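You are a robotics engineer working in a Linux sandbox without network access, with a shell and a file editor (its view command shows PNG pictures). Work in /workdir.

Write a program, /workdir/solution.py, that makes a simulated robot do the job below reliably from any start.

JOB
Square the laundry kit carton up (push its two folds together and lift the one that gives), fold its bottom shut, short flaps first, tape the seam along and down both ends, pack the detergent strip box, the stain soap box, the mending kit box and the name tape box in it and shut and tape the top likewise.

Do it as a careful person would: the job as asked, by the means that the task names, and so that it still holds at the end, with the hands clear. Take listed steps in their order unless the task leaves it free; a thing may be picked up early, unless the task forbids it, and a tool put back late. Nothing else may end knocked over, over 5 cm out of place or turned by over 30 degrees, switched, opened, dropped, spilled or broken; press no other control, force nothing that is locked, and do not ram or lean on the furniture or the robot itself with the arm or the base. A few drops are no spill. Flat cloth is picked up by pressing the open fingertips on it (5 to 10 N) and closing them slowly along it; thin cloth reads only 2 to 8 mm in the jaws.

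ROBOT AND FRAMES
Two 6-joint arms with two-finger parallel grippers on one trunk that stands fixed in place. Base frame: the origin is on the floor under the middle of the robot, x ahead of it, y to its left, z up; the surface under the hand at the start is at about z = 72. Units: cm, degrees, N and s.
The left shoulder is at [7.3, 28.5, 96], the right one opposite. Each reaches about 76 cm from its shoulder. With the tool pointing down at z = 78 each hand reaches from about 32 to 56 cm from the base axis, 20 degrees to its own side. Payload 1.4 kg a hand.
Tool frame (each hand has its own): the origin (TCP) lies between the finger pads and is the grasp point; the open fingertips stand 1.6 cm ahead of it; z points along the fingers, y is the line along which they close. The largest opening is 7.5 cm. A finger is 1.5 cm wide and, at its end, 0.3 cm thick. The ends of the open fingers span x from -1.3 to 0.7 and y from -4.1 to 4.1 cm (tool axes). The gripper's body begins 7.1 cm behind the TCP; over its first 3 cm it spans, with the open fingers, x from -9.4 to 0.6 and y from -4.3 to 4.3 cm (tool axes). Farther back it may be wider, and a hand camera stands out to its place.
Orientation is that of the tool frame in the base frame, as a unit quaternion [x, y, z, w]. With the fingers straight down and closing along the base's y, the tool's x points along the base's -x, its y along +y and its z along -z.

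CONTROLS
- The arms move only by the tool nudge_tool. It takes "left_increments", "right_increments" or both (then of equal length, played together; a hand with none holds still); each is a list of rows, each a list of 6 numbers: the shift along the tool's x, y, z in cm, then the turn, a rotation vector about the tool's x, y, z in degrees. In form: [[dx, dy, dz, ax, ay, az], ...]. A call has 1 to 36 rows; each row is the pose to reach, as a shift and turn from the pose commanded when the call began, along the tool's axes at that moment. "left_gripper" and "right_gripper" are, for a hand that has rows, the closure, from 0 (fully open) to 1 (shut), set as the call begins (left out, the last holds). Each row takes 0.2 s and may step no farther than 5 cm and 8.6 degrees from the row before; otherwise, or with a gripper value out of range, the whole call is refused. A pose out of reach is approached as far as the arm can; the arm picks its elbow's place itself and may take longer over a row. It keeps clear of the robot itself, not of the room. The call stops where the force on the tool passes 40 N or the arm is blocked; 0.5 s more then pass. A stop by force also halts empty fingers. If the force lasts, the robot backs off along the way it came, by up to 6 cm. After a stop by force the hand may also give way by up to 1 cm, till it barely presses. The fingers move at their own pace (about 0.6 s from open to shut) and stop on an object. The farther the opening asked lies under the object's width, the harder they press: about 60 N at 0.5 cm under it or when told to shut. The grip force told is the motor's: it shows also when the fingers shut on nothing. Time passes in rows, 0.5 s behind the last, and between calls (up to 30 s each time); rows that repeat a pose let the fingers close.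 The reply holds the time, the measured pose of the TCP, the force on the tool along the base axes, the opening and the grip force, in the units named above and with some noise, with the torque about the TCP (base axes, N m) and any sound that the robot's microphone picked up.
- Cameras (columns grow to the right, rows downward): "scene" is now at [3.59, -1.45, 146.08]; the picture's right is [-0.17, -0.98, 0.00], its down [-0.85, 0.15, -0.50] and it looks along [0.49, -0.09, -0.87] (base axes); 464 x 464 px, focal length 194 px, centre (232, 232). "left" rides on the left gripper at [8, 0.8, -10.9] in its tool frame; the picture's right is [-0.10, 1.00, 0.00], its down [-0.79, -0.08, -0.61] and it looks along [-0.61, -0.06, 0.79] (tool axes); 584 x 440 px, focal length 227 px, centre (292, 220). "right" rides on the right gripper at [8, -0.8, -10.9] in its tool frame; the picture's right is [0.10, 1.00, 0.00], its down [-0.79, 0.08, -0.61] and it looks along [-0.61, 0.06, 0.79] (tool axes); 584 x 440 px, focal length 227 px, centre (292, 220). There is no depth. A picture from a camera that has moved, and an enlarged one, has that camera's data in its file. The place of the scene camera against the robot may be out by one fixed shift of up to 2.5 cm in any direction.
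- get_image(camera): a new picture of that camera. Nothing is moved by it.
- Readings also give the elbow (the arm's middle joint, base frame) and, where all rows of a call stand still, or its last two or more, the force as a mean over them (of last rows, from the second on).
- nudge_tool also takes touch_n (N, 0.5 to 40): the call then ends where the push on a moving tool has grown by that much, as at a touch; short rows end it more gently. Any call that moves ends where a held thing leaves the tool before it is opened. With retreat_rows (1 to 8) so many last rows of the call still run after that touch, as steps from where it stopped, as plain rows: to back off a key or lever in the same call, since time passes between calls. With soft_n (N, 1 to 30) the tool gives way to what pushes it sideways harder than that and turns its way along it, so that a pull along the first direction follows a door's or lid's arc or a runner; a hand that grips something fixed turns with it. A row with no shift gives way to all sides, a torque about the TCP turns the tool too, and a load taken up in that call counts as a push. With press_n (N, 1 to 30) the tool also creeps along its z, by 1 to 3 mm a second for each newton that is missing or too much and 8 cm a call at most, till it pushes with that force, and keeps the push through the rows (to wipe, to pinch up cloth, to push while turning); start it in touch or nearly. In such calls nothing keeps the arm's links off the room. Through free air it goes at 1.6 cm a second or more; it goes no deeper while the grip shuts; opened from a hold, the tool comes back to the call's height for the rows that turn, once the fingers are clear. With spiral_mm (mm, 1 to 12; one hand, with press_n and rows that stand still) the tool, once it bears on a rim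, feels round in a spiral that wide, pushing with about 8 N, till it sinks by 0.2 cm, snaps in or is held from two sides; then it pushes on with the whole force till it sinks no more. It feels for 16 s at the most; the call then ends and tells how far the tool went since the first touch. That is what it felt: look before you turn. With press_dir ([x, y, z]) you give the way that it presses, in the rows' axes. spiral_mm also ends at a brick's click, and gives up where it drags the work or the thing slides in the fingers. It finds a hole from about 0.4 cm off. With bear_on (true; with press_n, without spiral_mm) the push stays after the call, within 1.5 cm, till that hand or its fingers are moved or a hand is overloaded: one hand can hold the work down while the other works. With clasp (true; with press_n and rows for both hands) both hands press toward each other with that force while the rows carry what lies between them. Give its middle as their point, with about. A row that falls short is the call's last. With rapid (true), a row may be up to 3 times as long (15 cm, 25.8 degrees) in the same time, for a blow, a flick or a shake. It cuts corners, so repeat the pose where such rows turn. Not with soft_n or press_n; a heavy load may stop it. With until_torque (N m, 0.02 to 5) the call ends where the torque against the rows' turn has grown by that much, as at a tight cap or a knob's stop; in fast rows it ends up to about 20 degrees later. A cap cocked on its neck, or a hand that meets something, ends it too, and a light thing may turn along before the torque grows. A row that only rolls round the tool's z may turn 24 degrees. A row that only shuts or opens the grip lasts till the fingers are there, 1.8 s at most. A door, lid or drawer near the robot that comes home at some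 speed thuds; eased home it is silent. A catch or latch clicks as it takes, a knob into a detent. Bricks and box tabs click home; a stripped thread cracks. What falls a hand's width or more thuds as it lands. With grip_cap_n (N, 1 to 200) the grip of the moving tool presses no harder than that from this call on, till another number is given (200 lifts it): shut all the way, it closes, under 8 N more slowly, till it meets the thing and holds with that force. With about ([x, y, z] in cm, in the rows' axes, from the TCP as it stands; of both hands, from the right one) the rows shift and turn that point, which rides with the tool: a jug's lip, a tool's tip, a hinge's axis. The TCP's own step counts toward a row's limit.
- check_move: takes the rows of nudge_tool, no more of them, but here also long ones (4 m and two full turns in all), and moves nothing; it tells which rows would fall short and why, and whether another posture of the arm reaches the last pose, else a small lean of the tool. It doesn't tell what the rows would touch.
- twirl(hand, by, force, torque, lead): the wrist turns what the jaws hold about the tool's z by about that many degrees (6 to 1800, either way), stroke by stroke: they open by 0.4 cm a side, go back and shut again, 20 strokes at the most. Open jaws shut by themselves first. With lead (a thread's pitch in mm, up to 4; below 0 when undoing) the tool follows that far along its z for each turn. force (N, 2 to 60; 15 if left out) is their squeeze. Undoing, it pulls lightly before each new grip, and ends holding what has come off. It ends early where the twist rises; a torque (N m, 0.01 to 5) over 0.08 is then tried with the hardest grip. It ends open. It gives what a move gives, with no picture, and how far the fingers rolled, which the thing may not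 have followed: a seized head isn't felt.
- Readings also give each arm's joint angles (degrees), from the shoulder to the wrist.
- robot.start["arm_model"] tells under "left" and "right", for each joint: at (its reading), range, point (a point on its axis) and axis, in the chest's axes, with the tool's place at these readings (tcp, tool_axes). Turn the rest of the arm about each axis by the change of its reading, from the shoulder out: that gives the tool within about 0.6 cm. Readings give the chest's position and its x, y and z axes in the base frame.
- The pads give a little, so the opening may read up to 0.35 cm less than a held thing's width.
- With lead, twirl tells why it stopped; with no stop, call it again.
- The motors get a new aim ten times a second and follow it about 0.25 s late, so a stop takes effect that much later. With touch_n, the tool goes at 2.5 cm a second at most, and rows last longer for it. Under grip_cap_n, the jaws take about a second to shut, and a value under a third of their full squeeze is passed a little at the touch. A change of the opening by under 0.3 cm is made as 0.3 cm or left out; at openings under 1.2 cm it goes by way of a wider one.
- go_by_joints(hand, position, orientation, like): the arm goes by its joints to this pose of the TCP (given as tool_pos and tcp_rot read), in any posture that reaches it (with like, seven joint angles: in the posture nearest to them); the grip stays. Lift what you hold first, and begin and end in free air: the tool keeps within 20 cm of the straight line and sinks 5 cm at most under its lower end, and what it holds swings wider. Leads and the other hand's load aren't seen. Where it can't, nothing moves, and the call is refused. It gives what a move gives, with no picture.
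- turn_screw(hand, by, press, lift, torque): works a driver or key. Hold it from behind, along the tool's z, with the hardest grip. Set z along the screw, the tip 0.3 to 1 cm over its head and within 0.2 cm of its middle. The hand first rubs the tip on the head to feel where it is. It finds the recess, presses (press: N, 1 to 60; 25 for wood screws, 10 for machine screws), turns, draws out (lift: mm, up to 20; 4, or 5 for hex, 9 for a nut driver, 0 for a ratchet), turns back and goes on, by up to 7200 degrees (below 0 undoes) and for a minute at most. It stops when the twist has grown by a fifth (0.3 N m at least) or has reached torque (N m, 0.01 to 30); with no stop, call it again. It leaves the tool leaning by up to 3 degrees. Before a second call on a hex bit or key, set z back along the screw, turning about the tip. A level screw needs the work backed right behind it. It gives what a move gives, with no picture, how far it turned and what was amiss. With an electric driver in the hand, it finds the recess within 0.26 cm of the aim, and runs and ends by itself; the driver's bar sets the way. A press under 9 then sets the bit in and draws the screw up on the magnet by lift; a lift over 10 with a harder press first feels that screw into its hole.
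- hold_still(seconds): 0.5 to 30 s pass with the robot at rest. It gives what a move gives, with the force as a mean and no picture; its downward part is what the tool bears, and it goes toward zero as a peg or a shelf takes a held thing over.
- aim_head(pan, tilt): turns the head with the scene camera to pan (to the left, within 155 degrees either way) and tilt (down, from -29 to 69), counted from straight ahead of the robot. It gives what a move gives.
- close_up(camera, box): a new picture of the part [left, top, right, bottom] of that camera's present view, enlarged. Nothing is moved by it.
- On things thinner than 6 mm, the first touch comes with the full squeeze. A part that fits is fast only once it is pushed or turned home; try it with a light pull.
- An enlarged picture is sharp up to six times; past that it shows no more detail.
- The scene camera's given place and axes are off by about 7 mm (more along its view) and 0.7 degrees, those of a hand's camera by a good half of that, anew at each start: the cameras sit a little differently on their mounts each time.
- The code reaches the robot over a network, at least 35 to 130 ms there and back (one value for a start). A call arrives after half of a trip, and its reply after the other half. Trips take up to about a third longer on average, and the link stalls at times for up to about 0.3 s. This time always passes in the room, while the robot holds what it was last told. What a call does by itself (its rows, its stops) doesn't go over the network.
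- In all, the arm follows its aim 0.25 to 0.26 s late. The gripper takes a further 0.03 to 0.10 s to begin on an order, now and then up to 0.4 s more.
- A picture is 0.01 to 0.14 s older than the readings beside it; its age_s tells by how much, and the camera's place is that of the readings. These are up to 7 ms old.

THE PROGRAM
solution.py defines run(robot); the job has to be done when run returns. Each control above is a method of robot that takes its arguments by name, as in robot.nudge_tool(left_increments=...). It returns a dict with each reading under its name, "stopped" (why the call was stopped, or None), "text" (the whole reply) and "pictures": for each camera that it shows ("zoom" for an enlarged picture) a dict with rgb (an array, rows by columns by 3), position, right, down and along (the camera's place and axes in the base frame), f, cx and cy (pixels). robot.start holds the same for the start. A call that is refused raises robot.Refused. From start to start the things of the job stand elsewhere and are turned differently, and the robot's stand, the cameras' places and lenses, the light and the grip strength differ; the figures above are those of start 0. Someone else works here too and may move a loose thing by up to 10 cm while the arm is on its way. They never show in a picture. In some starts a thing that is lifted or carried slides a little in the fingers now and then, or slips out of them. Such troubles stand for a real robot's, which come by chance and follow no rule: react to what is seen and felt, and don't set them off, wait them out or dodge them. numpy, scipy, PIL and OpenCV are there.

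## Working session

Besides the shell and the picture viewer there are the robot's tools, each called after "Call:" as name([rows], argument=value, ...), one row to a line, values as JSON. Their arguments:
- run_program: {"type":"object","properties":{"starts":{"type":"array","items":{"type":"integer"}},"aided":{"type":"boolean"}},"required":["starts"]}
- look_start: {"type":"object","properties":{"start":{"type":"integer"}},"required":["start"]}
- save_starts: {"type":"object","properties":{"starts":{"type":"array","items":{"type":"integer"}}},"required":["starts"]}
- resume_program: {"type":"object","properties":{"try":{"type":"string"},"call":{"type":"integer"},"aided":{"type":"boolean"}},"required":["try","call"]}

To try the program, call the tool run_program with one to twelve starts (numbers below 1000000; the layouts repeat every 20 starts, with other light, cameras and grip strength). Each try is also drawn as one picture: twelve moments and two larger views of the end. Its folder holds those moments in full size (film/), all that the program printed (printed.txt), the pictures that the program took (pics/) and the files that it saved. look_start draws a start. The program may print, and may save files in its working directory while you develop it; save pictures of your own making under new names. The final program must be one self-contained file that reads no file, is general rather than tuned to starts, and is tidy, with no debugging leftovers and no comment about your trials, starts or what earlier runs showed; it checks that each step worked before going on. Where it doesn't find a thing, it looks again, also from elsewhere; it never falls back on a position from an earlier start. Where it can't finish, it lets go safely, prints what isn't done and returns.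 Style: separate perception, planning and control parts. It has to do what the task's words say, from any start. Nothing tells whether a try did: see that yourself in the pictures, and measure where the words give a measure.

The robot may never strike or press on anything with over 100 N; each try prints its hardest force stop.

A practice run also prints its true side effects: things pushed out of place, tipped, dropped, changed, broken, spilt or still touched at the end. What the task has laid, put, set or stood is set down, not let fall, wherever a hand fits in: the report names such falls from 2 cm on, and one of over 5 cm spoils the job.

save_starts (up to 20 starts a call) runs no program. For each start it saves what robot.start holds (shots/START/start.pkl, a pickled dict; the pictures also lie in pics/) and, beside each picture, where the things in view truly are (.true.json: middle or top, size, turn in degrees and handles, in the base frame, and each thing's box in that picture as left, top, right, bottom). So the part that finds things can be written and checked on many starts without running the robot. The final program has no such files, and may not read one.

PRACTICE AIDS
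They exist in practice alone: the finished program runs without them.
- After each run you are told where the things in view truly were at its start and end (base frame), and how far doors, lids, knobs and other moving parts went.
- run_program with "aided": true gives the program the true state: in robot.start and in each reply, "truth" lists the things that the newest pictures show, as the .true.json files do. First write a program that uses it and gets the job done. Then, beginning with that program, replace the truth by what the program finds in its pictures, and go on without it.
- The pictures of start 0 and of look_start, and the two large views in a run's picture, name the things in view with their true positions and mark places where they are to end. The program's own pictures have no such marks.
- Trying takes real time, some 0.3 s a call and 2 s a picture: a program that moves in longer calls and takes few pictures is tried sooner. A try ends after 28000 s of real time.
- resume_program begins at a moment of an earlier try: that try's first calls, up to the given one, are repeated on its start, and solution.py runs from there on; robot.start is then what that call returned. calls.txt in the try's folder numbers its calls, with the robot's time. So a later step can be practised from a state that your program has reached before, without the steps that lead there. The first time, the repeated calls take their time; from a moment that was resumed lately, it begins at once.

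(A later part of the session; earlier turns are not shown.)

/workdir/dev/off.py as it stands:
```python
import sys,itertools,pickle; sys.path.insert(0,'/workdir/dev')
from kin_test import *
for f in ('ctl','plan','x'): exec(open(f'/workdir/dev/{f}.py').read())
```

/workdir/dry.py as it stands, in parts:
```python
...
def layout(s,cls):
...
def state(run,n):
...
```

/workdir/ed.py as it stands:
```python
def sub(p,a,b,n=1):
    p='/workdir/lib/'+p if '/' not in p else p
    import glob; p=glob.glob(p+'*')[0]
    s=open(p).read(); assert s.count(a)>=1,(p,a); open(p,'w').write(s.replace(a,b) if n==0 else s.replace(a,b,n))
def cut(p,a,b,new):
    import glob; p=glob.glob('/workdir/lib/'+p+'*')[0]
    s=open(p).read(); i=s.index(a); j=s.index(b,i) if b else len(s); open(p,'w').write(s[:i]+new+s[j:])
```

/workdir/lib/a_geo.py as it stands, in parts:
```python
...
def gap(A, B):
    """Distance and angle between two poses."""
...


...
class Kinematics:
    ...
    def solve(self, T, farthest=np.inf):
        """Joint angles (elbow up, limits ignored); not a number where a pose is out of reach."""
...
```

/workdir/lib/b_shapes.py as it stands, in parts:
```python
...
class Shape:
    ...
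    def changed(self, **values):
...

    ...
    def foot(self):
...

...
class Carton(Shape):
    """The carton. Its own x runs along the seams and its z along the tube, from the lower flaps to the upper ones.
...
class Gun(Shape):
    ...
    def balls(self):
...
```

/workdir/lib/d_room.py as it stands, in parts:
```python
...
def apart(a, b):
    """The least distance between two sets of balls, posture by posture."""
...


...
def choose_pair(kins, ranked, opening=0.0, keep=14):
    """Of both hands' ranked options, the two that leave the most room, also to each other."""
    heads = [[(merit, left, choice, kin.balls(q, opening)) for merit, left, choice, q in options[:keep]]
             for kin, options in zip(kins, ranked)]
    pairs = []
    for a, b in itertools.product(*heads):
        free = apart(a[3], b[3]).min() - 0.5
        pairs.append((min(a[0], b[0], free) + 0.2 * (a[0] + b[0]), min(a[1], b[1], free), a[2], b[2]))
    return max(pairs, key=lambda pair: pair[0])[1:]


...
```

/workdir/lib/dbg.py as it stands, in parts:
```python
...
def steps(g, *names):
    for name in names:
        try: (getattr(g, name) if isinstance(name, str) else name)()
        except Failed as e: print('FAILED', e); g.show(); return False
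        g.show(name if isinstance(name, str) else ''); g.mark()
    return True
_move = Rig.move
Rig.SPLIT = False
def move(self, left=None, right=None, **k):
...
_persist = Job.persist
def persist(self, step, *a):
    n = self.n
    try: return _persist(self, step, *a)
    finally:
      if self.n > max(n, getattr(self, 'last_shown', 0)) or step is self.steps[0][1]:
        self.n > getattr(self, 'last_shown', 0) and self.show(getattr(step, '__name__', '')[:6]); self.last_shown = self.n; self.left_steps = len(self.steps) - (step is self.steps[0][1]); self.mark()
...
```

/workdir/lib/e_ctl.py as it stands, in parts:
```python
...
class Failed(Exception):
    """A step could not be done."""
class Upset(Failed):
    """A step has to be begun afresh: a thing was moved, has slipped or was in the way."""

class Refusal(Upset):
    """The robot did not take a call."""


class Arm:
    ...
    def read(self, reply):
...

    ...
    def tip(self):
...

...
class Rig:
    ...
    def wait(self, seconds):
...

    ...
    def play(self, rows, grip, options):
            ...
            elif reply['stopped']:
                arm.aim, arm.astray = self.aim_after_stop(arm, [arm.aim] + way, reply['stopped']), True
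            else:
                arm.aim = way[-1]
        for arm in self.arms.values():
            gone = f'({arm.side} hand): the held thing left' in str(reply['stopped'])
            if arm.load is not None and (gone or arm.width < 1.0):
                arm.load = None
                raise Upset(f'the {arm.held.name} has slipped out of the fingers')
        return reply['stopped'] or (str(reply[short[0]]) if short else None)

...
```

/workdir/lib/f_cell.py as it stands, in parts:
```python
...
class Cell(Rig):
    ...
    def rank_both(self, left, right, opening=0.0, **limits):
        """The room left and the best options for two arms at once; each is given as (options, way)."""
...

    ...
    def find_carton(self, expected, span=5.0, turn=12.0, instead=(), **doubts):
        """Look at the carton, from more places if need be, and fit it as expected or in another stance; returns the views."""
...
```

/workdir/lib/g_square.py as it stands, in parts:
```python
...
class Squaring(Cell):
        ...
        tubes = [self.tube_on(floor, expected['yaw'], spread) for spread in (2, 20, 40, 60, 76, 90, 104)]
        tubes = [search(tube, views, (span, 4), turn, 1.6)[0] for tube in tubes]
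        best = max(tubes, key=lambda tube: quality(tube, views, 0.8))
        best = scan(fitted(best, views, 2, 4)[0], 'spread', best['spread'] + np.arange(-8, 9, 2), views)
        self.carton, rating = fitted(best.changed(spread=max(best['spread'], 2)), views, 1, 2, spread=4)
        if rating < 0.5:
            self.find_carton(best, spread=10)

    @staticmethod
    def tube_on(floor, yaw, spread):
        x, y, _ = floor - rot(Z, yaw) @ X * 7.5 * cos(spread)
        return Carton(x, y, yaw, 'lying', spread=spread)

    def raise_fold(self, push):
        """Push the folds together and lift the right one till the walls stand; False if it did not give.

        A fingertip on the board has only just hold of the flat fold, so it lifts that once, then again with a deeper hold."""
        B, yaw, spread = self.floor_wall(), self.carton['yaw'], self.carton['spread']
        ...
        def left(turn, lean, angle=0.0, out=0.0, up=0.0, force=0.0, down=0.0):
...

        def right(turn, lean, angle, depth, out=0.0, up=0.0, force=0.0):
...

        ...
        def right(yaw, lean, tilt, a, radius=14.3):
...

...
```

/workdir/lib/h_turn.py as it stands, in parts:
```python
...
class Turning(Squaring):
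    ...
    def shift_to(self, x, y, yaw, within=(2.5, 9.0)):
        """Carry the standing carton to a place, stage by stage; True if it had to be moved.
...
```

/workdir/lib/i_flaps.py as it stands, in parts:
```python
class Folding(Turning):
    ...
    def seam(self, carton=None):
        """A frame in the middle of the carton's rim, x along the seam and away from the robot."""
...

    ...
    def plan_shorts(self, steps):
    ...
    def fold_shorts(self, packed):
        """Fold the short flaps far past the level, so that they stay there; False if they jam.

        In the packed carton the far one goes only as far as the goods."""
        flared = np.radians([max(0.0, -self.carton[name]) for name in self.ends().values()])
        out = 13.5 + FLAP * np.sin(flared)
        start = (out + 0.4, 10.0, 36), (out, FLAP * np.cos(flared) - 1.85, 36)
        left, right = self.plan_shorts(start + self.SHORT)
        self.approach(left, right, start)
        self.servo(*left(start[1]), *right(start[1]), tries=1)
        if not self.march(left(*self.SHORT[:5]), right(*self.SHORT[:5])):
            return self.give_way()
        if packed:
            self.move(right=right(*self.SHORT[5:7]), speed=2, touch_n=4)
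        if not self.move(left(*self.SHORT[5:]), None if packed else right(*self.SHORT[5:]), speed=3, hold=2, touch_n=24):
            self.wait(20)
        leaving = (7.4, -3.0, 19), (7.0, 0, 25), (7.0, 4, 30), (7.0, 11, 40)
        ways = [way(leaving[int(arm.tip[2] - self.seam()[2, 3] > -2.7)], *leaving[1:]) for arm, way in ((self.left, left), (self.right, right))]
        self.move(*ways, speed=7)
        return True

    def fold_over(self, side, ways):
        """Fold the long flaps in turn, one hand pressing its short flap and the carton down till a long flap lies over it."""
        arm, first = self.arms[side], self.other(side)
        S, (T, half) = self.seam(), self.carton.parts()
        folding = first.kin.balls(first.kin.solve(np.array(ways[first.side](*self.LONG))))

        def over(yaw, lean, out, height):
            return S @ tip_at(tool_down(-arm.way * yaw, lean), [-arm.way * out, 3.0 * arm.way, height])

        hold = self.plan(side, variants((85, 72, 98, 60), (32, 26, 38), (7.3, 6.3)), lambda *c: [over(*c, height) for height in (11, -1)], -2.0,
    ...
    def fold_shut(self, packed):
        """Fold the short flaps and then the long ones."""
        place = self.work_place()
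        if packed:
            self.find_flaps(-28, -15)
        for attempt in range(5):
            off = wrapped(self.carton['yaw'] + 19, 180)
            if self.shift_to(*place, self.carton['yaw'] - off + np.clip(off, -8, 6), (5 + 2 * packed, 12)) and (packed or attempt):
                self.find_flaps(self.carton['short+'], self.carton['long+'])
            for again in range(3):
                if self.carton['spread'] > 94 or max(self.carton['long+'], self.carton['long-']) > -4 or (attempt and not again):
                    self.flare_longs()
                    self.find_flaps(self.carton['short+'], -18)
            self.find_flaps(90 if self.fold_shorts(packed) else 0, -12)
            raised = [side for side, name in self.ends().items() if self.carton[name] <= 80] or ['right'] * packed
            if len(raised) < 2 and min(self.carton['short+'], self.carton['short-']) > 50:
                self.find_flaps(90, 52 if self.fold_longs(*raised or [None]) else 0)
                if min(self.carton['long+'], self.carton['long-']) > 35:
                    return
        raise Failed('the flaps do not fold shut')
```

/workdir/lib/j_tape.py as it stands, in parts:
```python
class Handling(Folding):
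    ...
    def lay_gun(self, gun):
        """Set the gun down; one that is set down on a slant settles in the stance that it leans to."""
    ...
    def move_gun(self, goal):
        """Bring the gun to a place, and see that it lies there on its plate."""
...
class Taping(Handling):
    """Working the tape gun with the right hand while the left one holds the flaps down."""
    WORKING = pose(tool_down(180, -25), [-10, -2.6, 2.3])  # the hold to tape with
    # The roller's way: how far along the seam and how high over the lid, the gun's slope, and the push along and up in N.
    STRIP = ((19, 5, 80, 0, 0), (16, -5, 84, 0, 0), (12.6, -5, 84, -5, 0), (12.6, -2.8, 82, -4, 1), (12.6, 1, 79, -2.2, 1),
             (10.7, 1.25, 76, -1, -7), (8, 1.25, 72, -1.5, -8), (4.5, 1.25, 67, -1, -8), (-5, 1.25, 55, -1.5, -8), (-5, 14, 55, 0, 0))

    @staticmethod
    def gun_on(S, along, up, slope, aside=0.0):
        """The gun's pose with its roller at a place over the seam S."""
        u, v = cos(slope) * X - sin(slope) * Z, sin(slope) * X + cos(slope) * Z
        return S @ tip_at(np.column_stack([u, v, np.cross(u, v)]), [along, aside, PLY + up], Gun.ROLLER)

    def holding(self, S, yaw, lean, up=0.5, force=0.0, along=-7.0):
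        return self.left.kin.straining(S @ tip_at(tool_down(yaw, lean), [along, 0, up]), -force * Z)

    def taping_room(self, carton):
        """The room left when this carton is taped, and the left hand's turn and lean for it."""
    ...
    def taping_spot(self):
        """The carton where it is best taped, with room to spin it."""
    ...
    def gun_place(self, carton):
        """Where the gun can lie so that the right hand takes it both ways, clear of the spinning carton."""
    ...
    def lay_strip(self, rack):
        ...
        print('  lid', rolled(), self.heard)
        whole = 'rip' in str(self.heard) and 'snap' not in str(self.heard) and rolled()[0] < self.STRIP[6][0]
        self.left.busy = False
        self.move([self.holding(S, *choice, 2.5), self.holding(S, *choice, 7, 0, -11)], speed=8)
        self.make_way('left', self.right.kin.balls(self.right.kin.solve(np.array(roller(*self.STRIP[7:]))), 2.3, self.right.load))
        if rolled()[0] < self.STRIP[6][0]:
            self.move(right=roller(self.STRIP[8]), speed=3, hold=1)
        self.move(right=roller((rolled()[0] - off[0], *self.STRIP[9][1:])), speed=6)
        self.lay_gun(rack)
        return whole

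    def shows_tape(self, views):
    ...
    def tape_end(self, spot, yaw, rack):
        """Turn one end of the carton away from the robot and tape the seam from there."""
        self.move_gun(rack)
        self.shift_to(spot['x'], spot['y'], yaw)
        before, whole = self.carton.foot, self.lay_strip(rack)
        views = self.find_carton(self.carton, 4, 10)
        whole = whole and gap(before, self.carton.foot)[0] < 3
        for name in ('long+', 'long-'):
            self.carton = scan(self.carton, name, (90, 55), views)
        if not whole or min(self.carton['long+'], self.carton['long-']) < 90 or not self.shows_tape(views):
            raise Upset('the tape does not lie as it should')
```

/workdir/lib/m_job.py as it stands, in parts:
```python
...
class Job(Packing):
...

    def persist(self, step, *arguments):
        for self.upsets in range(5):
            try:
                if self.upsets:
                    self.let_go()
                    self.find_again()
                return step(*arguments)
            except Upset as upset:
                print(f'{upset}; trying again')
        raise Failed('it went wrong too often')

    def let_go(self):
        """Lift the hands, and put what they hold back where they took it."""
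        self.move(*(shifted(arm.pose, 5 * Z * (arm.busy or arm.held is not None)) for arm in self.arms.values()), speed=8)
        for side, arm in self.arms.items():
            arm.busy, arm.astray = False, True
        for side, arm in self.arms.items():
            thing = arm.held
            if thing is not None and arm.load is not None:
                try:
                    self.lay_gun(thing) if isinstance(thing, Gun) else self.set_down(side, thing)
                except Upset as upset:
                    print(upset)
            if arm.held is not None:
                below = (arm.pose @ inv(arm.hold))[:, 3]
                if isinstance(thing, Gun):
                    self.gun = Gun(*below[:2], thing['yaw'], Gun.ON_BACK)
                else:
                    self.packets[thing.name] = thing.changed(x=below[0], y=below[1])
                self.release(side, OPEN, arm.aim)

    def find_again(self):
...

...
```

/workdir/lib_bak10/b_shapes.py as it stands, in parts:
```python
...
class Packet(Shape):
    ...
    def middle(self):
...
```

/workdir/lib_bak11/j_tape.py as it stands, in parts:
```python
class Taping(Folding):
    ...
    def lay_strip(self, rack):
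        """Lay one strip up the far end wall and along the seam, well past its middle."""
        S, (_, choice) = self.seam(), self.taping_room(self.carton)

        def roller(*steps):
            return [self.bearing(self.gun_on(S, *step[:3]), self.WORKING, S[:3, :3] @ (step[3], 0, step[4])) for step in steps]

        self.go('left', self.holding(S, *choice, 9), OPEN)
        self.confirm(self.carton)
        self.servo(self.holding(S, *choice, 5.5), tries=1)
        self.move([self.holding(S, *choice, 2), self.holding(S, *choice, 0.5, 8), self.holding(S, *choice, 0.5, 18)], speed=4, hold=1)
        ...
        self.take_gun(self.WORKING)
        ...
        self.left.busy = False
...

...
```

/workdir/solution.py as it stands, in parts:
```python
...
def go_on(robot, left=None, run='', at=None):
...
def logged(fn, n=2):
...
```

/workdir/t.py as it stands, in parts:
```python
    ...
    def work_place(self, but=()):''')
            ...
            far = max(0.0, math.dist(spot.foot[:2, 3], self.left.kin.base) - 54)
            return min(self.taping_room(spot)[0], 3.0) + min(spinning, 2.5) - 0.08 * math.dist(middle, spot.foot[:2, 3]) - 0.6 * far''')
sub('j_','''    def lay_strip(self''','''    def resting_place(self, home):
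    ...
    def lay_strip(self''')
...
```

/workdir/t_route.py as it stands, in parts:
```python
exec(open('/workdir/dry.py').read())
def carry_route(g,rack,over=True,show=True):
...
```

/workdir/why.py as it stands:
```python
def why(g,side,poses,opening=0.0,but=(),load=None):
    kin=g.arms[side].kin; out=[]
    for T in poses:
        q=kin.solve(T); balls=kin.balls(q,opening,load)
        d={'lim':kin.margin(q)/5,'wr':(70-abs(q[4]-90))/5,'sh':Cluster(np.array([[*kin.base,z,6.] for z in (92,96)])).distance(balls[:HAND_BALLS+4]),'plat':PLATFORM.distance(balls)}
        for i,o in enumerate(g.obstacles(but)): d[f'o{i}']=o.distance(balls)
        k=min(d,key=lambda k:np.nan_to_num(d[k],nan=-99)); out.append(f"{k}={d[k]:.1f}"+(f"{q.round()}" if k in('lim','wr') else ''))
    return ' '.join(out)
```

```bash
cd /workdir; tail -n +6 runs/128_start38/grip.txt | head -30; grep -v edge runs/128_start38/log.txt | head -40 | cut -c1-200
```

```text
#208 406s rows=6 z=80 up=0.0,-0.0,1.0 h=-13.7,-1.9,3.1 c=-4.3,-0.2,3.1 F=0.1,-0.2,-4.9 ff=50.2 w=2.19  
#209 408s rows=3 z=83 up=-0.1,-0.2,1.0 h=-13.7,-1.8,3.2 c=-4.4,-0.1,3.2 F=-0.1,-0.9,-5.1 ff=50.4 w=2.19  
#210 409s rows=3 z=87 up=-0.2,-0.4,0.9 h=-13.6,-1.8,3.4 c=-4.2,-0.2,3.4 F=0.1,-1.3,-5.1 ff=50.1 w=2.19  
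#211 410s rows=3 z=90 up=-0.4,-0.5,0.8 h=-13.3,-1.8,3.6 c=-4.0,-0.1,3.5 F=-0.2,0.2,-5.1 ff=50.3 w=2.19  
#212 412s rows=3 z=94 up=-0.6,-0.5,0.7 h=-13.3,-1.9,3.7 c=-3.9,-0.3,3.7 F=0.3,-0.3,-4.8 ff=49.7 w=2.19  
#213 413s rows=3 z=95 up=-0.7,-0.4,0.6 h=-13.1,-2.2,3.9 c=-3.8,-0.5,3.8 F=-2.2,0.3,-4.6 ff=50.2 w=2.19  
#214 414s rows=3 z=97 up=-0.8,-0.4,0.5 h=-13.0,-2.4,4.0 c=-3.6,-0.9,3.8 F=-0.4,-0.7,-3.9 ff=50.0 w=2.19  
#215 415s rows=4 z=101 up=-0.9,-0.3,0.4 h=-13.0,-2.9,4.0 c=-3.7,-1.3,3.9 F=-1.6,0.8,-4.8 ff=49.9 w=2.19  
#216 417s rows=6 z=113 up=-1.0,0.0,0.1 h=-13.6,-3.3,3.8 c=-4.2,-1.7,3.7 F=-1.1,-0.2,-5.1 ff=49.6 w=2.19  
#217 418s rows=2 z=117 up=-1.0,0.2,0.0 h=-13.6,-3.5,3.7 c=-4.3,-1.8,3.6 F=1.5,0.2,-3.8 ff=49.9 w=2.19  
#218 420s rows=9 z=107 up=-1.0,0.1,0.0 h=-13.7,-3.3,3.6 c=-4.2,-1.7,3.5 F=1.1,0.1,-4.2 ff=49.7 w=2.19  
#219 423s rows=13 z=107 up=-1.0,0.1,-0.0 h=-13.7,-3.2,3.6 c=-4.3,-1.3,3.5 F=4.7,-4.0,-3.9 ff=50.1 w=2.19 rip 
#220 425s rows=5 z=110 up=-1.0,0.1,-0.0 h=-13.8,-3.1,3.7 c=-4.3,-1.4,3.6 F=3.9,-2.3,-4.6 ff=49.4 w=2.19 rip 
#221 427s rows=5 z=111 up=-1.0,0.2,-0.0 h=-13.7,-3.2,3.5 c=-4.4,-1.5,3.5 F=2.8,-0.8,-3.3 ff=49.9 w=2.19  
#222 428s rows=3 z=111 up=-1.0,0.2,-0.0 h=-13.8,-3.3,3.6 c=-4.4,-1.5,3.6 F=0.0,-0.7,-4.1 ff=50.3 w=2.19  
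#223 429s rows=3 z=112 up=-1.0,0.2,-0.0 h=-13.8,-3.3,3.6 c=-4.4,-1.5,3.6 F=-0.4,-1.0,-4.4 ff=50.1 w=2.19  
#224 430s rows=3 z=112 up=-1.0,0.1,-0.0 h=-13.8,-3.3,3.6 c=-4.4,-1.7,3.5 F=0.3,0.3,-3.8 ff=50.3 w=2.19  
#225 436s rows=26 z=111 up=-0.9,0.4,-0.0 h=-14.0,-3.2,3.6 c=-4.6,-1.4,3.5 F=1.8,0.0,4.7 ff=49.9 w=2.19 rip, rip, rip, rip 
#226 438s rows=0 z=111 up=-0.9,0.4,-0.0 h=-14.0,-3.2,3.6 c=-4.6,-1.4,3.5 F=0.1,0.0,5.6 ff=50.0 w=2.19  
#227 441s rows=0 z=111 up=-0.9,0.4,-0.0 h=-14.0,-3.2,3.6 c=-4.6,-1.4,3.5 F=0.3,-0.4,4.8 ff=50.1 w=2.19  
#228 446s rows=25 z=110 up=-0.8,0.5,-0.0 h=-13.9,-3.0,3.5 c=-4.7,-1.2,3.4 F=1.0,-1.4,4.7 ff=50.1 w=2.19 rip, rip, rip 
#229 449s rows=13 z=123 up=-0.8,0.6,-0.0 h=-14.0,-3.3,3.6 c=-4.6,-1.6,3.5 F=-0.4,-0.7,-4.9 ff=50.4 w=2.19 snap 
#230 452s rows=6 z=119 up=-0.8,0.6,0.1 h=-13.8,-3.2,3.8 c=-4.6,-1.4,3.7 F=-0.6,-0.9,-5.4 ff=49.9 w=2.19  
#231 454s rows=6 z=116 up=-0.8,0.5,0.2 h=-13.7,-3.1,4.0 c=-4.4,-1.4,3.9 F=-0.2,-0.1,-4.5 ff=50.0 w=2.19  
#232 456s rows=6 z=112 up=-0.8,0.5,0.2 h=-13.4,-2.9,4.1 c=-4.2,-1.2,3.9 F=1.0,1.0,-3.5 ff=50.6 w=2.19  
#233 457s rows=6 z=109 up=-0.8,0.4,0.3 h=-13.0,-2.7,4.2 c=-3.8,-1.1,3.5 F=0.3,1.4,-2.9 ff=49.7 w=2.19  
#234 459s rows=4 z=105 up=-0.9,0.3,0.4 h=-12.9,-2.5,4.2 c=-3.6,-0.9,3.5 F=3.1,0.8,-2.9 ff=50.3 w=2.19  
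#235 460s rows=3 z=102 up=-0.9,0.0,0.4 h=-12.8,-2.2,4.2 c=-3.5,-0.6,3.5 F=-1.9,0.0,-5.1 ff=50.1 w=2.19  
#236 461s rows=3 z=100 up=-0.8,-0.2,0.5 h=-12.9,-1.9,4.1 c=-3.6,-0.3,3.4 F=1.1,-0.8,-2.9 ff=50.2 w=2.19  
#237 463s rows=4 z=98 up=-0.7,-0.4,0.6 h=-13.1,-1.8,3.9 c=-3.7,-0.2,3.2 F=0.7,-1.4,-4.5 ff=50.0 w=2.19  
  tape 36 -9 -42 4.0 [ 43. -33.  47.]
  gun (0, 0, 1) [ 44. -38.  -0.] 3.5 0 [ 43. -33.  47.] [0 0 1]
  width 2.19 [-1. -1.  1.]
  pinch 5.0 3.7 15.6
  pinch 7.3 7.0 15.5
  hold [-0.  1.  9.]
[ 0.  1. 16.]
  width 2.19 [-1.  2.  0.]
part 0 25 209 407.9 [ 40. -44.  83.] [-0.1 -0.9 -5.1] [-0.36, 0.1, -0.02] 2.19 None
part 3 25 210 409.1 [ 41. -45.  87.] [ 0.1 -1.3 -5.1] [-0.31, -0.01, 0.01] 2.19 None
part 6 25 211 410.4 [ 41. -47.  90.] [-0.2  0.2 -5.1] [-0.3, -0.1, -0.01] 2.19 None
part 9 25 212 411.5 [ 41. -48.  94.] [ 0.3 -0.3 -4.8] [-0.26, -0.13, -0.01] 2.19 None
part 12 25 213 412.7 [ 44. -45.  95.] [-2.2  0.3 -4.6] [-0.24, -0.17, -0.02] 2.19 None
part 15 25 214 413.8 [ 46. -41.  97.] [-0.4 -0.7 -3.9] [-0.09, -0.18, 0.01] 2.19 None
part 18 25 215 415.2 [ 49. -35. 101.] [-1.6  0.8 -4.8] [0.01, -0.16, 0.02] 2.19 None
part 21 25 216 417.0 [ 51. -24. 113.] [-1.1 -0.2 -5.1] [0.08, 0.01, 0.01] 2.19 None
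part 24 25 217 417.9 [ 51. -20. 117.] [ 1.5  0.2 -3.8] [0.11, 0.09, 0.02] 2.19 None
  lid [3.53 0.07] ['rip', 'rip, rip, rip, rip']
part 0 34 230 452.0 [ 33.  -2. 119.] [-0.6 -0.9 -5.4] [0.23, 0.17, 0.01] 2.19 None
part 3 34 231 453.9 [ 40.  -8. 116.] [-0.2 -0.1 -4.5] [0.24, 0.04, -0.05] 2.19 None
part 6 34 232 455.6 [ 46. -16. 112.] [ 1.   1.  -3.5] [0.21, -0.01, -0.04] 2.19 None
part 9 34 233 457.4 [ 50. -26. 109.] [ 0.3  1.4 -2.9] [0.22, -0.07, -0.05] 2.19 None
part 12 34 234 458.9 [ 49. -33. 105.] [ 3.1  0.8 -2.9] [0.15, -0.11, -0.04] 2.19 None
part 15 34 235 460.0 [ 47. -38. 102.] [-1.9  0.  -5.1] [0.05, -0.16, 0.03] 2.19 None
part 18 34 236 461.2 [ 44. -42. 100.] [ 1.1 -0.8 -2.9] [-0.11, -0.12, 0.03] 2.19 None
part 21 34 237 462.6 [ 41. -45.  98.] [ 0.7 -1.4 -4.5] [-0.24, -0.03, 0.0] 2.19 None
part 24 34 238 463.7 [ 41. -45.  93.] [-0.2  1.3 -4.3] [-0.31, 0.05, 0.01] 2.19 None
part 27 34 239 465.1 [ 40. -44.  87.] [-0.9  0.2 -3.5] [-0.38, 0.06, -0.01] 2.19 None
part 30 34 240 466.9 [ 39. -43.  83.] [ 0.3 -1.  -4.3] [-0.38, 0.16, 0.0] 2.19 None
part 33 34 241 467.9 [ 38. -43.  81.] [ 0.7 -0.8 -5.1] [-0.31, 0.23, -0.01] 2.19 None
  taped 9 9
  pinch 5.0 5.4 23.4
  pinch 5.0 6.0 16.3
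  hold [-5.  7. 19.]
[-5.  6. 20.]
  width 2.19 [-1. -2.  2.]
part 0 25 302 570.1 [ 40. -44.  83.] [-0.2 -0.8 -5.2] [-0.33, 0.07, 0.0] 2.19 None
part 3 25 303 571.2 [ 41. -45.  87.] [-0.3 -0.3 -4.4] [-0.31, -0.02, 0.0] 2.19 None
part 6 25 304 572.4 [ 41. -47.  90.] [-1.3  0.2 -4.7] [-0.29, -0.05, 0.03] 2.19 None
part 9 25 305 573.6 [ 41. -48.  94.] [-0.2  0.5 -5.9] [-0.27, -0.12, -0.01] 2.19 None
```

```bash
cd /workdir; cat > lib/x3.py <<'E'
def run(robot):
    g=go_on(robot,None,'')
    logged(g.work, 1)
E
./mkj x4; grep -c "'part'" solution.py; python3 tr.py 126_start39 618 805 f | head -40
```

```text
0
621 34.6,-1.5,78/-28 Bt-18 Ft-20 Lt-31 Rt-32 | upr 35,-2/-29 90,-30,-21,-30,-19
626 34.6,-1.5,78/-28 Bt-18 Ft-20 Lt-31 Rt-32 | upr 35,-2/-30 90,-30,-20,-30,-17
648 34.6,-1.5,78/-28 Bt-18 Ft-20 Lt57 Rt50 | upr 35,-2/-30 90,-30,-20,-30,-17
652 34.6,-1.5,78/-28 Bt-18 Ft-20 Lt57 Rt50 | upr 36,-2/-28 90,49,-18,53,-21
663 34.6,-1.5,78/-28 Bt-18 Ft-20 Lt57 Rt50 | upr 36,-2/-28 90,49,-12,53,-12
667 34.6,-1.5,78/-28 Bt-18 Ft-20 Lt57 Rt50 | upr 36,-2/-30 90,50,-20,52,-20
686 34.6,-1.4,78/-28 Bt-18 Ft-20 Lt62 Rt52 | upr 36,-2/-30 90,50,-20,52,-20
690 34.6,-1.4,78/-28 Bt-18 Ft-20 Lt62 Rt52 | upr 36,-2/-30 90,51,-19,59,-19
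701 34.6,-1.4,78/-28 Bt-18 Ft-20 Lt62 Rt52 | upr 36,-2/-30 90,51,-12,59,-12
705 34.6,-1.4,78/-28 Bt-18 Ft-20 Lt62 Rt52 | upr 36,-2/-30 90,52,-20,57,-19
724 34.6,-1.4,78/-28 Bt-18 Ft-20 Lt65 Rt52 | upr 36,-2/-30 90,52,-20,57,-19
728 34.6,-1.4,78/-28 Bt-18 Ft-20 Lt65 Rt52 | upr 36,-2/-30 90,52,-20,60,-19
740 34.6,-1.4,78/-28 Bt-18 Ft-20 Lt65 Rt52 | upr 36,-2/-30 90,52,-12,60,-12
744 34.6,-1.4,78/-28 Bt-18 Ft-20 Lt65 Rt52 | upr 36,-2/-30 90,52,-19,60,-19
763 34.6,-1.4,78/-28 Bt-18 Ft-20 Lt66 Rt53 | upr 36,-2/-30 90,52,-19,60,-19
767 34.6,-1.4,78/-28 Bt-18 Ft-20 Lt66 Rt53 | upr 36,-2/-30 90,53,-20,60,-19
778 34.7,-1.4,78/-28 Bt-18 Ft-20 Lt65 Rt53 | upr 36,-2/-30 90,53,-12,60,-12
782 34.7,-1.4,78/-28 Bt-18 Ft-20 Lt65 Rt53 | upr 36,-2/-30 90,52,-20,61,-19
801 34.7,-1.4,78/-28 Bt-18 Ft-20 Lt67 Rt53 | upr 36,-2/-30 90,52,-20,61,-19
```

```bash
cd /workdir; cat > t_yaw.py <<'E'
exec(open('/workdir/dry.py').read())
for s in (1,2,3,5,7,13,16,18,19):
    g=layout(s,Job); g.carton=None; p=g.work_place() if 0 else None
    g.carton=Carton(36,-9,0,'stilts'); p=g.work_place(); out=f'{s} board {g.board.foot[:2,3].round()} p {p.round()}'
    for st in ('stilts','upright'):
        g.carton=Carton(*p,-19,st,**dict.fromkeys(Carton.UPPER,90)); out+=' |'
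        for yaw in (-42,-50,-58,-66,-74): out+=f' {max(g.taping_room(g.carton.changed(yaw=yaw,y=p[1]+d))[0] for d in (0,-3)):.1f}'
    print(out)
E
python3 t_yaw.py
```

```text
1 board [ 30. -16.] p [34. -9.] | 1.8 3.0 2.7 2.0 -99.0 | -0.4 1.8 3.0 2.0 1.2
2 board [ 36. -11.] p [37. -8.] | 3.8 4.0 4.0 2.4 -99.0 | 1.6 3.7 4.0 2.9 1.9
3 board [ 39. -16.] p [36. -8.] | 3.8 3.6 3.6 2.3 -99.0 | 2.6 4.0 3.7 2.6 1.7
5 board [ 41. -19.] p [36. -9.] | 1.9 1.9 2.0 2.6 -99.0 | 1.9 1.9 2.0 2.6 1.7
7 board [ 36. -12.] p [37. -9.] | 3.3 4.0 4.0 2.9 -1.7 | 1.1 3.3 4.0 2.9 2.0
13 board [ 35. -17.] p [37. -9.] | 3.5 4.0 3.4 2.8 -1.6 | 1.3 3.5 3.9 2.8 1.9
16 board [ 37. -17.] p [ 36. -10.] | 3.6 2.3 2.1 2.8 -1.0 | 2.7 3.7 3.6 2.8 1.9
18 board [40. -6.] p [37. -9.] | 4.0 4.0 3.9 2.8 -99.0 | 2.9 4.0 3.9 2.8 1.9
19 board [35. -2.] p [ 37. -10.] | 3.3 4.0 4.0 2.9 -0.3 | 1.1 3.2 4.0 2.9 1.9
```

```bash
cd /workdir; sed -n 619,706p runs/126_start39/calls.txt | awk '{printf "%s:%s%s ", $1,int($2),substr($4,1,1)}' | fold -w 200; echo; grep -h "^  tape [0-9]" runs/1[12]*/log.txt | awk '{print $4}' | sort | uniq -c; python3 sh.py 126_start39 3 520 618 627 628 629 648 649 650
```

```text
619:1235n 620:1236n 621:1236c 622:1236g 623:1236g 624:1242n 625:1248n 626:1248c 627:1248g 628:1248g 629:1249n 630:1250n 631:1252n 632:1253n 633:1255n 634:1256n 635:1257n 636:1258n 637:1259n 638:1260n 
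639:1261n 640:1263n 641:1265h 642:1267n 643:1268g 644:1269g 645:1272n 646:1275n 647:1276n 648:1276c 649:1276g 650:1277g 651:1283n 652:1283c 653:1283g 654:1283g 655:1285n 656:1286n 657:1287n 658:1289n 
659:1292h 660:1294n 661:1297n 662:1299n 663:1299c 664:1299g 665:1299g 666:1304n 667:1304c 668:1304g 669:1305g 670:1306n 671:1307n 672:1308n 673:1309n 674:1310n 675:1312n 676:1313n 677:1314n 678:1317n 
679:1318h 680:1321n 681:1321g 682:1322g 683:1325n 684:1328n 685:1329n 686:1330c 687:1330g 688:1330g 689:1336n 690:1336c 691:1336g 692:1336g 693:1338n 694:1339n 695:1340n 696:1342n 697:1345h 698:1347n 
699:1351n 700:1352n 701:1352c 702:1352g 703:1352g 704:1358n 705:1358c 706:1359g 
     22 -42
      9 -50
      1 -58
      2 -66
```

View /workdir/v/m.png

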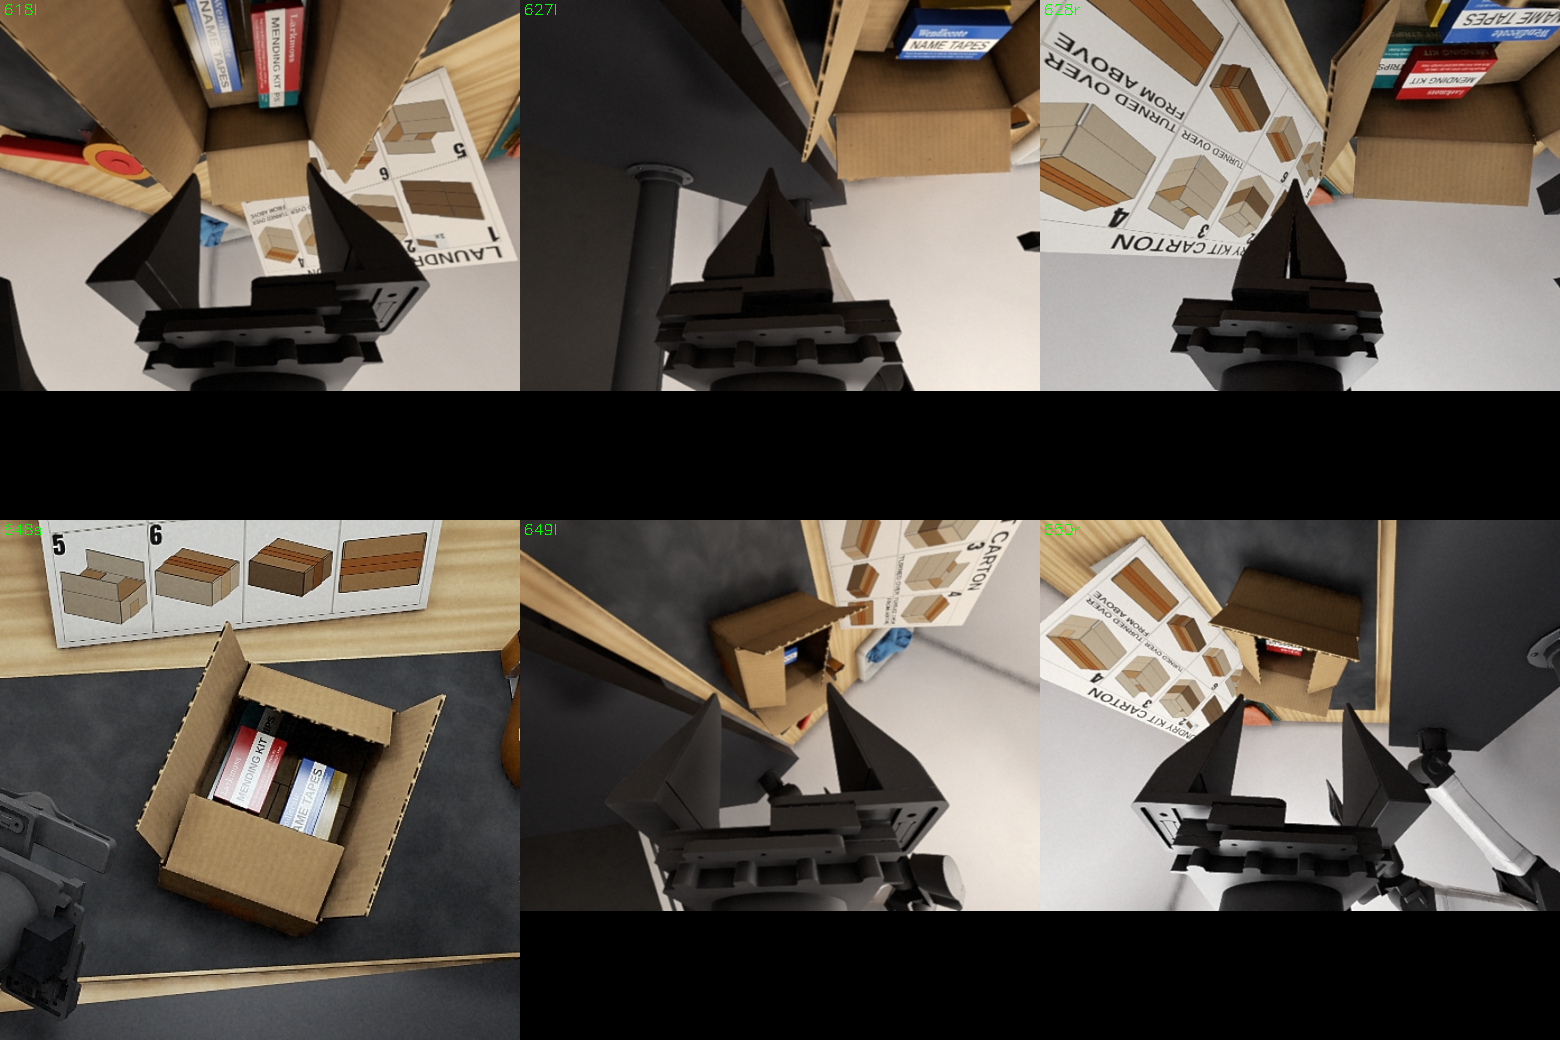

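```bash
cd /workdir; cat > t_sh.py <<'E'
exec(open('/workdir/dry.py').read()); exec(open('why.py').read()); np.set_printoptions(suppress=True,linewidth=170)
g=state('126_start39',618); print(g.work_place())
for x,y,yaw in ((35.4,-2,-30),(35.4,-2,-19),(37,-9,-25),(37,-9,-19),(36,-5,-28)):
    g.carton=g.carton.changed(x=x,y=y,yaw=yaw); start=((17.7,10,36),(17.3,4.8,36))
    pb=g.plan_both
    def plan_both(*a,**k):
        r=g.rank_both(*a,**k); print(x,y,yaw,'room',round(r[0],1),r[1:]); return r[1:]
    g.plan_both=plan_both
    L,R=g.plan_shorts(start+g.SHORT)
    print(why(g,'left',L(*g.SHORT[4:]),but=[g.carton])); qs=g.left.kin.solve(np.array(L(*g.SHORT[4:]))); print(qs[[0,2,-1]].round())
    print('apart',[apart(g.left.kin.balls(qs),g.right.kin.balls(g.right.kin.solve(R(g.SHORT[k])[0]))).round(1) for k in (4,5,6)])
print(g.left.kin.range.round())
E
python3 t_sh.py; grep -h "STOP" runs/1[012]*/log.txt | sed 's/.*STOP//' | cut -c1-75 | sed 's/[0-9.]\+/N/g' | sort | uniq -c | sort -rn | head
```

```text
[37.23 -8.22]
35.4 -2 -30 room 1.4 ((85, 0), (85, 0))
lim=8.2[ 44.  22. 107.  41.  66. -69.] lim=8.9[ 43.  25. 111.  38.  69. -70.] plat=8.7 plat=7.4 plat=6.4 plat=5.6
[[ 44.  22. 107.  41.  66. -69.]
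 [ 44.  26. 113.  37.  73. -69.]
 [ 48.  26. 117.  37.  78. -65.]]
apart [array([2.9, 1.2, 1.2, 2. , 2.7, 3.4]), array([3.7, 3.9, 3.4, 3.6, 4.1, 4.5]), array([4. , 4.8, 5.1, 5.2, 5.6, 6. ])]
35.4 -2 -19 room 1.4 ((85, 0), (85, 0))
lim=9.5[ 46.  20. 110.  35.  68. -55.] plat=9.2 plat=8.1 plat=6.8 plat=5.8 plat=5.1
[[ 46.  20. 110.  35.  68. -55.]
 [ 47.  25. 115.  32.  74. -55.]
 [ 52.  26. 117.  34.  79. -51.]]
apart [array([2.9, 1.7, 1.6, 2.5, 3.3, 4. ]), array([3.4, 4.2, 3.8, 4.1, 4.6, 5.1]), array([3.7, 4.7, 4.9, 5.4, 5.9, 6.5])]
37 -9 -25 room 1.4 ((85, 0), (85, 0))
lim=8.0[ 50.  33.  91.  42.  68. -57.] lim=8.5[ 50.  36.  94.  40.  71. -58.] lim=8.4[ 51.  37.  96.  40.  74. -57.] lim=8.3[ 52.  37.  97.  41.  76. -56.] plat=7.7 plat=6.9
[[ 50.  33.  91.  42.  68. -57.]
 [ 51.  37.  96.  40.  74. -57.]
 [ 55.  37.  99.  42.  78. -54.]]
apart [array([2.9, 1.6, 1.5, 2.4, 3.2, 3.9]), array([3.5, 4.2, 3.7, 4. , 4.5, 5. ]), array([3.6, 4.7, 4.9, 5.4, 5.9, 6.4])]
37 -9 -19 room 1.4 ((85, 0), (85, 0))
lim=8.7[ 52.  33.  92.  39.  70. -50.] lim=9.1[ 51.  35.  96.  37.  72. -51.] lim=8.9[ 52.  36.  96.  38.  75. -50.] plat=8.4 plat=7.4 plat=6.7
[[ 52.  33.  92.  39.  70. -50.]
 [ 52.  36.  96.  38.  75. -50.]
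 [ 56.  37.  98.  41.  79. -46.]]
apart [array([2.9, 1.9, 1.9, 2.8, 3.7, 4.3]), array([3.2, 4.2, 4. , 4.4, 4.9, 5.4]), array([3.3, 4.8, 5. , 5.5, 6. , 6.6])]
36 -5 -28 room 1.4 ((85, 0), (85, 0))
lim=8.2[ 47.  27. 101.  41.  66. -64.] lim=8.8[ 46.  29. 104.  38.  70. -65.] lim=8.9[ 47.  30. 106.  38.  73. -64.] plat=7.8 plat=6.8 plat=6.1
[[ 47.  27. 101.  41.  66. -64.]
 [ 47.  30. 106.  38.  73. -64.]
 [ 51.  30. 110.  39.  78. -60.]]
apart [array([3.1, 1.4, 1.3, 2.1, 2.9, 3.5]), array([3.6, 4. , 3.5, 3.8, 4.2, 4.7]), array([3.9, 4.9, 5. , 5.4, 5.8, 6.2])]
[[-147.  174.]
 [ -89.  117.]
 [  39.  176.]
 [ -94.   82.]
 [   1.  177.]
 [-119.  117.]]
     11  ow N: the arm would meet the other arm; short by N cm and N q=[ N  N
     10  in row N (right hand): the force on the tool passed its limit 
      9  ow N: the arm would meet the robot's body; short by N cm and q=[ N  N
      8  ow N: the arm would meet the robot's body; short by N cm and q=[-N  N
      8  ow N: the arm would meet the robot's body; short by N cm and q=[ N   N
      7  ow N: the arm would meet the robot's body; short by N cm and
      5  row N: the arm would meet the robot's body; short by N cm a q=[ N  N
      4  in row N (right hand): the force on the tool changed by as muc
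      4  in row N (left hand): the force on the tool passed its limit 
      3  in row N (right hand): the force on the tool passed its limit
```

```bash
cd /workdir; python3 - <<'E'
from ed import *
# slips do not use up the tries for other upsets
sub('e_','''class Refusal(Upset):''','''class Slip(Upset):
    """A held thing has left the fingers."""


class Refusal(Upset):''')
sub('e_',"raise Upset(f'the {arm.held.name} has slipped","raise Slip(f'the {arm.held.name} has slipped")
cut('m_',"    def persist(","    def let_go(",'''    def persist(self, step, *arguments):
        upsets = 0
        for attempt in range(12):
            self.upsets = upsets
            try:
                if attempt:
                    self.let_go()
                    self.find_again()
                return step(*arguments)
            except Upset as upset:
                print(f'{upset}; trying again')
                upsets += not isinstance(upset, Slip)
            if upsets == 6:
                break
        raise Failed('it went wrong too often')

''')
# a strip that is on need not be laid again
sub('j_',"""        \"\"\"Lay one strip up the far end wall and along the seam, well past its middle; True if it came off the roll in one piece.\"\"\"""",
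 """        \"\"\"Lay one strip up the far end wall and along the seam, well past its middle.

        If it came off the roll in one piece, `laid` is where the carton stood for it.\"\"\"""")
sub('j_',"""        self.lay_gun(rack)
        return whole
""","""        self.laid = self.carton.foot if whole else None
        self.lay_gun(rack)
""")
cut('j_',"        self.move_gun(rack)\n        self.shift_to","        for name in ('long+'","""        self.move_gun(rack)
        if self.laid is None:
            self.shift_to(spot['x'], spot['y'], yaw)
            self.lay_strip(rack)
        views = self.find_carton(self.carton, 4, 10)
        whole, self.laid = self.laid is not None and gap(self.laid, self.carton.foot)[0] < 3, None
""")
sub('j_',"""    @staticmethod
    def gun_on(""","""    laid = None

    @staticmethod
    def gun_on(""")
sub('j_',"(-5, 14, 55, 0, 0))\n\n    laid","(-5, 14, 55, 0, 0))\n    laid")
sub('j_',"STRIP = ((19, 5, 80, 0, 0),","STRIP = ((17.8, -3.5, 83, 0, 0),")
sub('j_',"""        \"\"\"The carton where it is best taped, with room to spin it.\"\"\"""","""        \"\"\"The carton where it is best taped: with room to spin it, and turned so that the gun works over the board.\"\"\"""")
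sub('j_',"""            return min(self.taping_room(spot)[0], 3.0) + min(spinning, 2.5) - 0.08 * math.dist(middle, spot.foot[:2, 3]) - 0.6 * far""",
"""            cost = 0.08 * math.dist(middle, spot.foot[:2, 3]) + 0.6 * far + 0.05 * abs(spot['yaw'] + 61)
            return min(self.taping_room(spot)[0], 3.0) + min(spinning, 2.5) - cost""")
# short flaps: more room between the hands, and a way out when they are in each other's way
sub('d_',"pairs.append((min(a[0], b[0], free) + 0.2 * (a[0] + b[0]),","pairs.append((min(a[0], b[0], free) + 0.2 * (a[0] + b[0]) + 0.4 * min(free, 3.0),")
sub('i_',"left, right = self.plan_shorts(start + self.SHORT)","left, right = self.plan_shorts(start + self.SHORT + (((6.9, 6.3), (-2.7, 1.2), 22),) * packed)")
cut('i_',"        if packed:\n            self.move(right=right(*self.SHORT[5:7])","        return True\n\n    def fold_over","""        if packed:
            self.move(right=right(*self.SHORT[5:7]), speed=2, touch_n=7)
        why = self.move(left(*self.SHORT[5:]), None if packed else right(*self.SHORT[5:]), speed=3, hold=2, touch_n=24)
        print('  shorts', self.left.force.round(), self.right.force.round(), round(self.right.tip[2] - self.seam()[2, 3], 1), str(why)[:70])
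        leaving, ways = [(7.4, -3.0, 19), (7.0, 0, 25), (7.0, 4, 30), (7.0, 11, 40)], {'left': left, 'right': right}

        def way_out(side):
            return ways[side](leaving[int(self.arms[side].tip[2] - self.seam()[2, 3] > -2.7)], *leaving[1:])

        if packed and 'other' in str(why):
            self.wait(15)
            self.move(right=way_out('right')[:3] + right((11, 11, 40)), speed=7)
            del ways['right']
            why = self.move(left(*self.SHORT[6:]), speed=3, hold=2, touch_n=24)
        if not why:
            self.wait(20)
        self.move(**{side: way_out(side) for side in ways}, speed=7)
""")
sub('i_',"(5 + 2 * packed, 12))","(3.5 if attempt else 5 + 2 * packed, 12))")
sub('i_',"""                    return
        raise Failed('the flaps""","""                    return
            self.upsets += 1
        raise Failed('the flaps""")
E
python3 t_yaw.py; python3 t_sh.py | grep -A5 "^35.4 -2 -30" | cut -c1-150; python3 - <<'E'
exec(open('/workdir/t_route.py').read().split("if __name__")[0]); np.set_printoptions(suppress=True)
g=state('126_start38',154); g.carton=Carton(36,-9,-19,'stilts',**dict.fromkeys(Carton.UPPER,90)); sp=g.taping_spot(); print(sp.values['x'],sp.values['y'],sp['yaw']); g.carton=sp
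carry_route(g,g.gun_place(sp))
E
```

```text
1 board [ 30. -16.] p [34. -9.] | 1.1 3.0 2.7 2.0 -99.0 | -1.1 1.3 3.0 2.0 1.2
2 board [ 36. -11.] p [37. -8.] | 3.1 4.0 4.0 2.4 -99.0 | 0.9 3.3 4.0 2.9 1.9
3 board [ 39. -16.] p [36. -8.] | 3.8 3.6 3.6 2.3 -99.0 | 2.6 4.0 3.7 2.6 1.7
5 board [ 41. -19.] p [36. -9.] | 1.9 1.9 2.0 2.6 -99.0 | 1.9 1.9 2.0 2.6 1.7
7 board [ 36. -12.] p [37. -9.] | 2.6 4.0 4.0 2.9 -1.7 | 0.4 2.7 4.0 2.9 2.0
13 board [ 35. -17.] p [37. -9.] | 2.8 4.0 3.4 2.8 -1.6 | 0.6 3.0 3.9 2.8 1.9
16 board [ 37. -17.] p [ 36. -10.] | 3.6 2.3 2.1 2.8 -1.0 | 2.7 3.7 3.6 2.8 1.9
18 board [40. -6.] p [37. -9.] | 4.0 4.0 3.9 2.8 -99.0 | 2.9 4.0 3.9 2.8 1.9
19 board [35. -2.] p [ 37. -10.] | 2.5 4.0 4.0 2.9 -0.3 | 0.4 2.7 4.0 2.9 1.9
35.4 -2 -30 room 1.4 ((72, 0), (85, 0))
lim=9.7[ 45.  19. 112.  34.  68. -54.] plat=10.1 plat=9.2 plat=8.0 plat=7.1 plat=6.4
[[ 45.  19. 112.  34.  68. -54.]
 [ 44.  25. 115.  32.  75. -56.]
 [ 48.  25. 118.  35.  79. -52.]]
apart [array([3.6, 2. , 1.7, 2.2, 2.8, 3.3]), array([4.4, 4.2, 3.9, 3.9, 4.2, 4.5]), array([4.7, 5.3, 5.5, 5.5, 5.7, 6. ])]
35.91584315430633 -8.65742190900961 -58
left 3.0 
 [[-39.  28. 121.  28.  62.  94.]
 [-39.   6. 107.  28.  55.  37.]
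 [-24.  -0. 112.  23.  71.   2.]
 [ -0. -12. 113.  13.  64. -22.]]
[  3. -28.   9.] up [ 0.06 -0.    1.  ] 4.2
[  4. -29.  13.] up [ 0.06 -0.22  0.97] 3.8
[  3. -29.  16.] up [-0.01 -0.43  0.9 ] 3.4
[  3. -30.  18.] up [-0.13 -0.6   0.79] 3.3
[  3. -31.  21.] up [-0.29 -0.7   0.65] 3.6
[  2. -32.  23.] up [-0.47 -0.73  0.49] 4.2
[  2. -32.  22.] up [-0.59 -0.67  0.44] 4.4
[  2. -32.  21.] up [-0.7  -0.59  0.4 ] 4.2
[  2. -32.  20.] up [-0.79 -0.49  0.36] 4.6
[  2. -33.  19.] up [-0.86 -0.38  0.33] 5.6
[  2. -33.  19.] up [-0.92 -0.26  0.3 ] 6.2
[  4. -31.  21.] up [-0.96 -0.19  0.22] 7.0
[  5. -29.  22.] up [-0.98 -0.12  0.14] 6.9
[  7. -26.  24.] up [-1.   -0.03  0.07] 6.7
[  8. -23.  27.] up [-1.    0.07  0.  ] 6.3
[  8. -20.  29.] up [-0.98  0.17 -0.06] 5.6
```

```bash
cd /workdir; ./mkj x4
```

```text
(no output)
```

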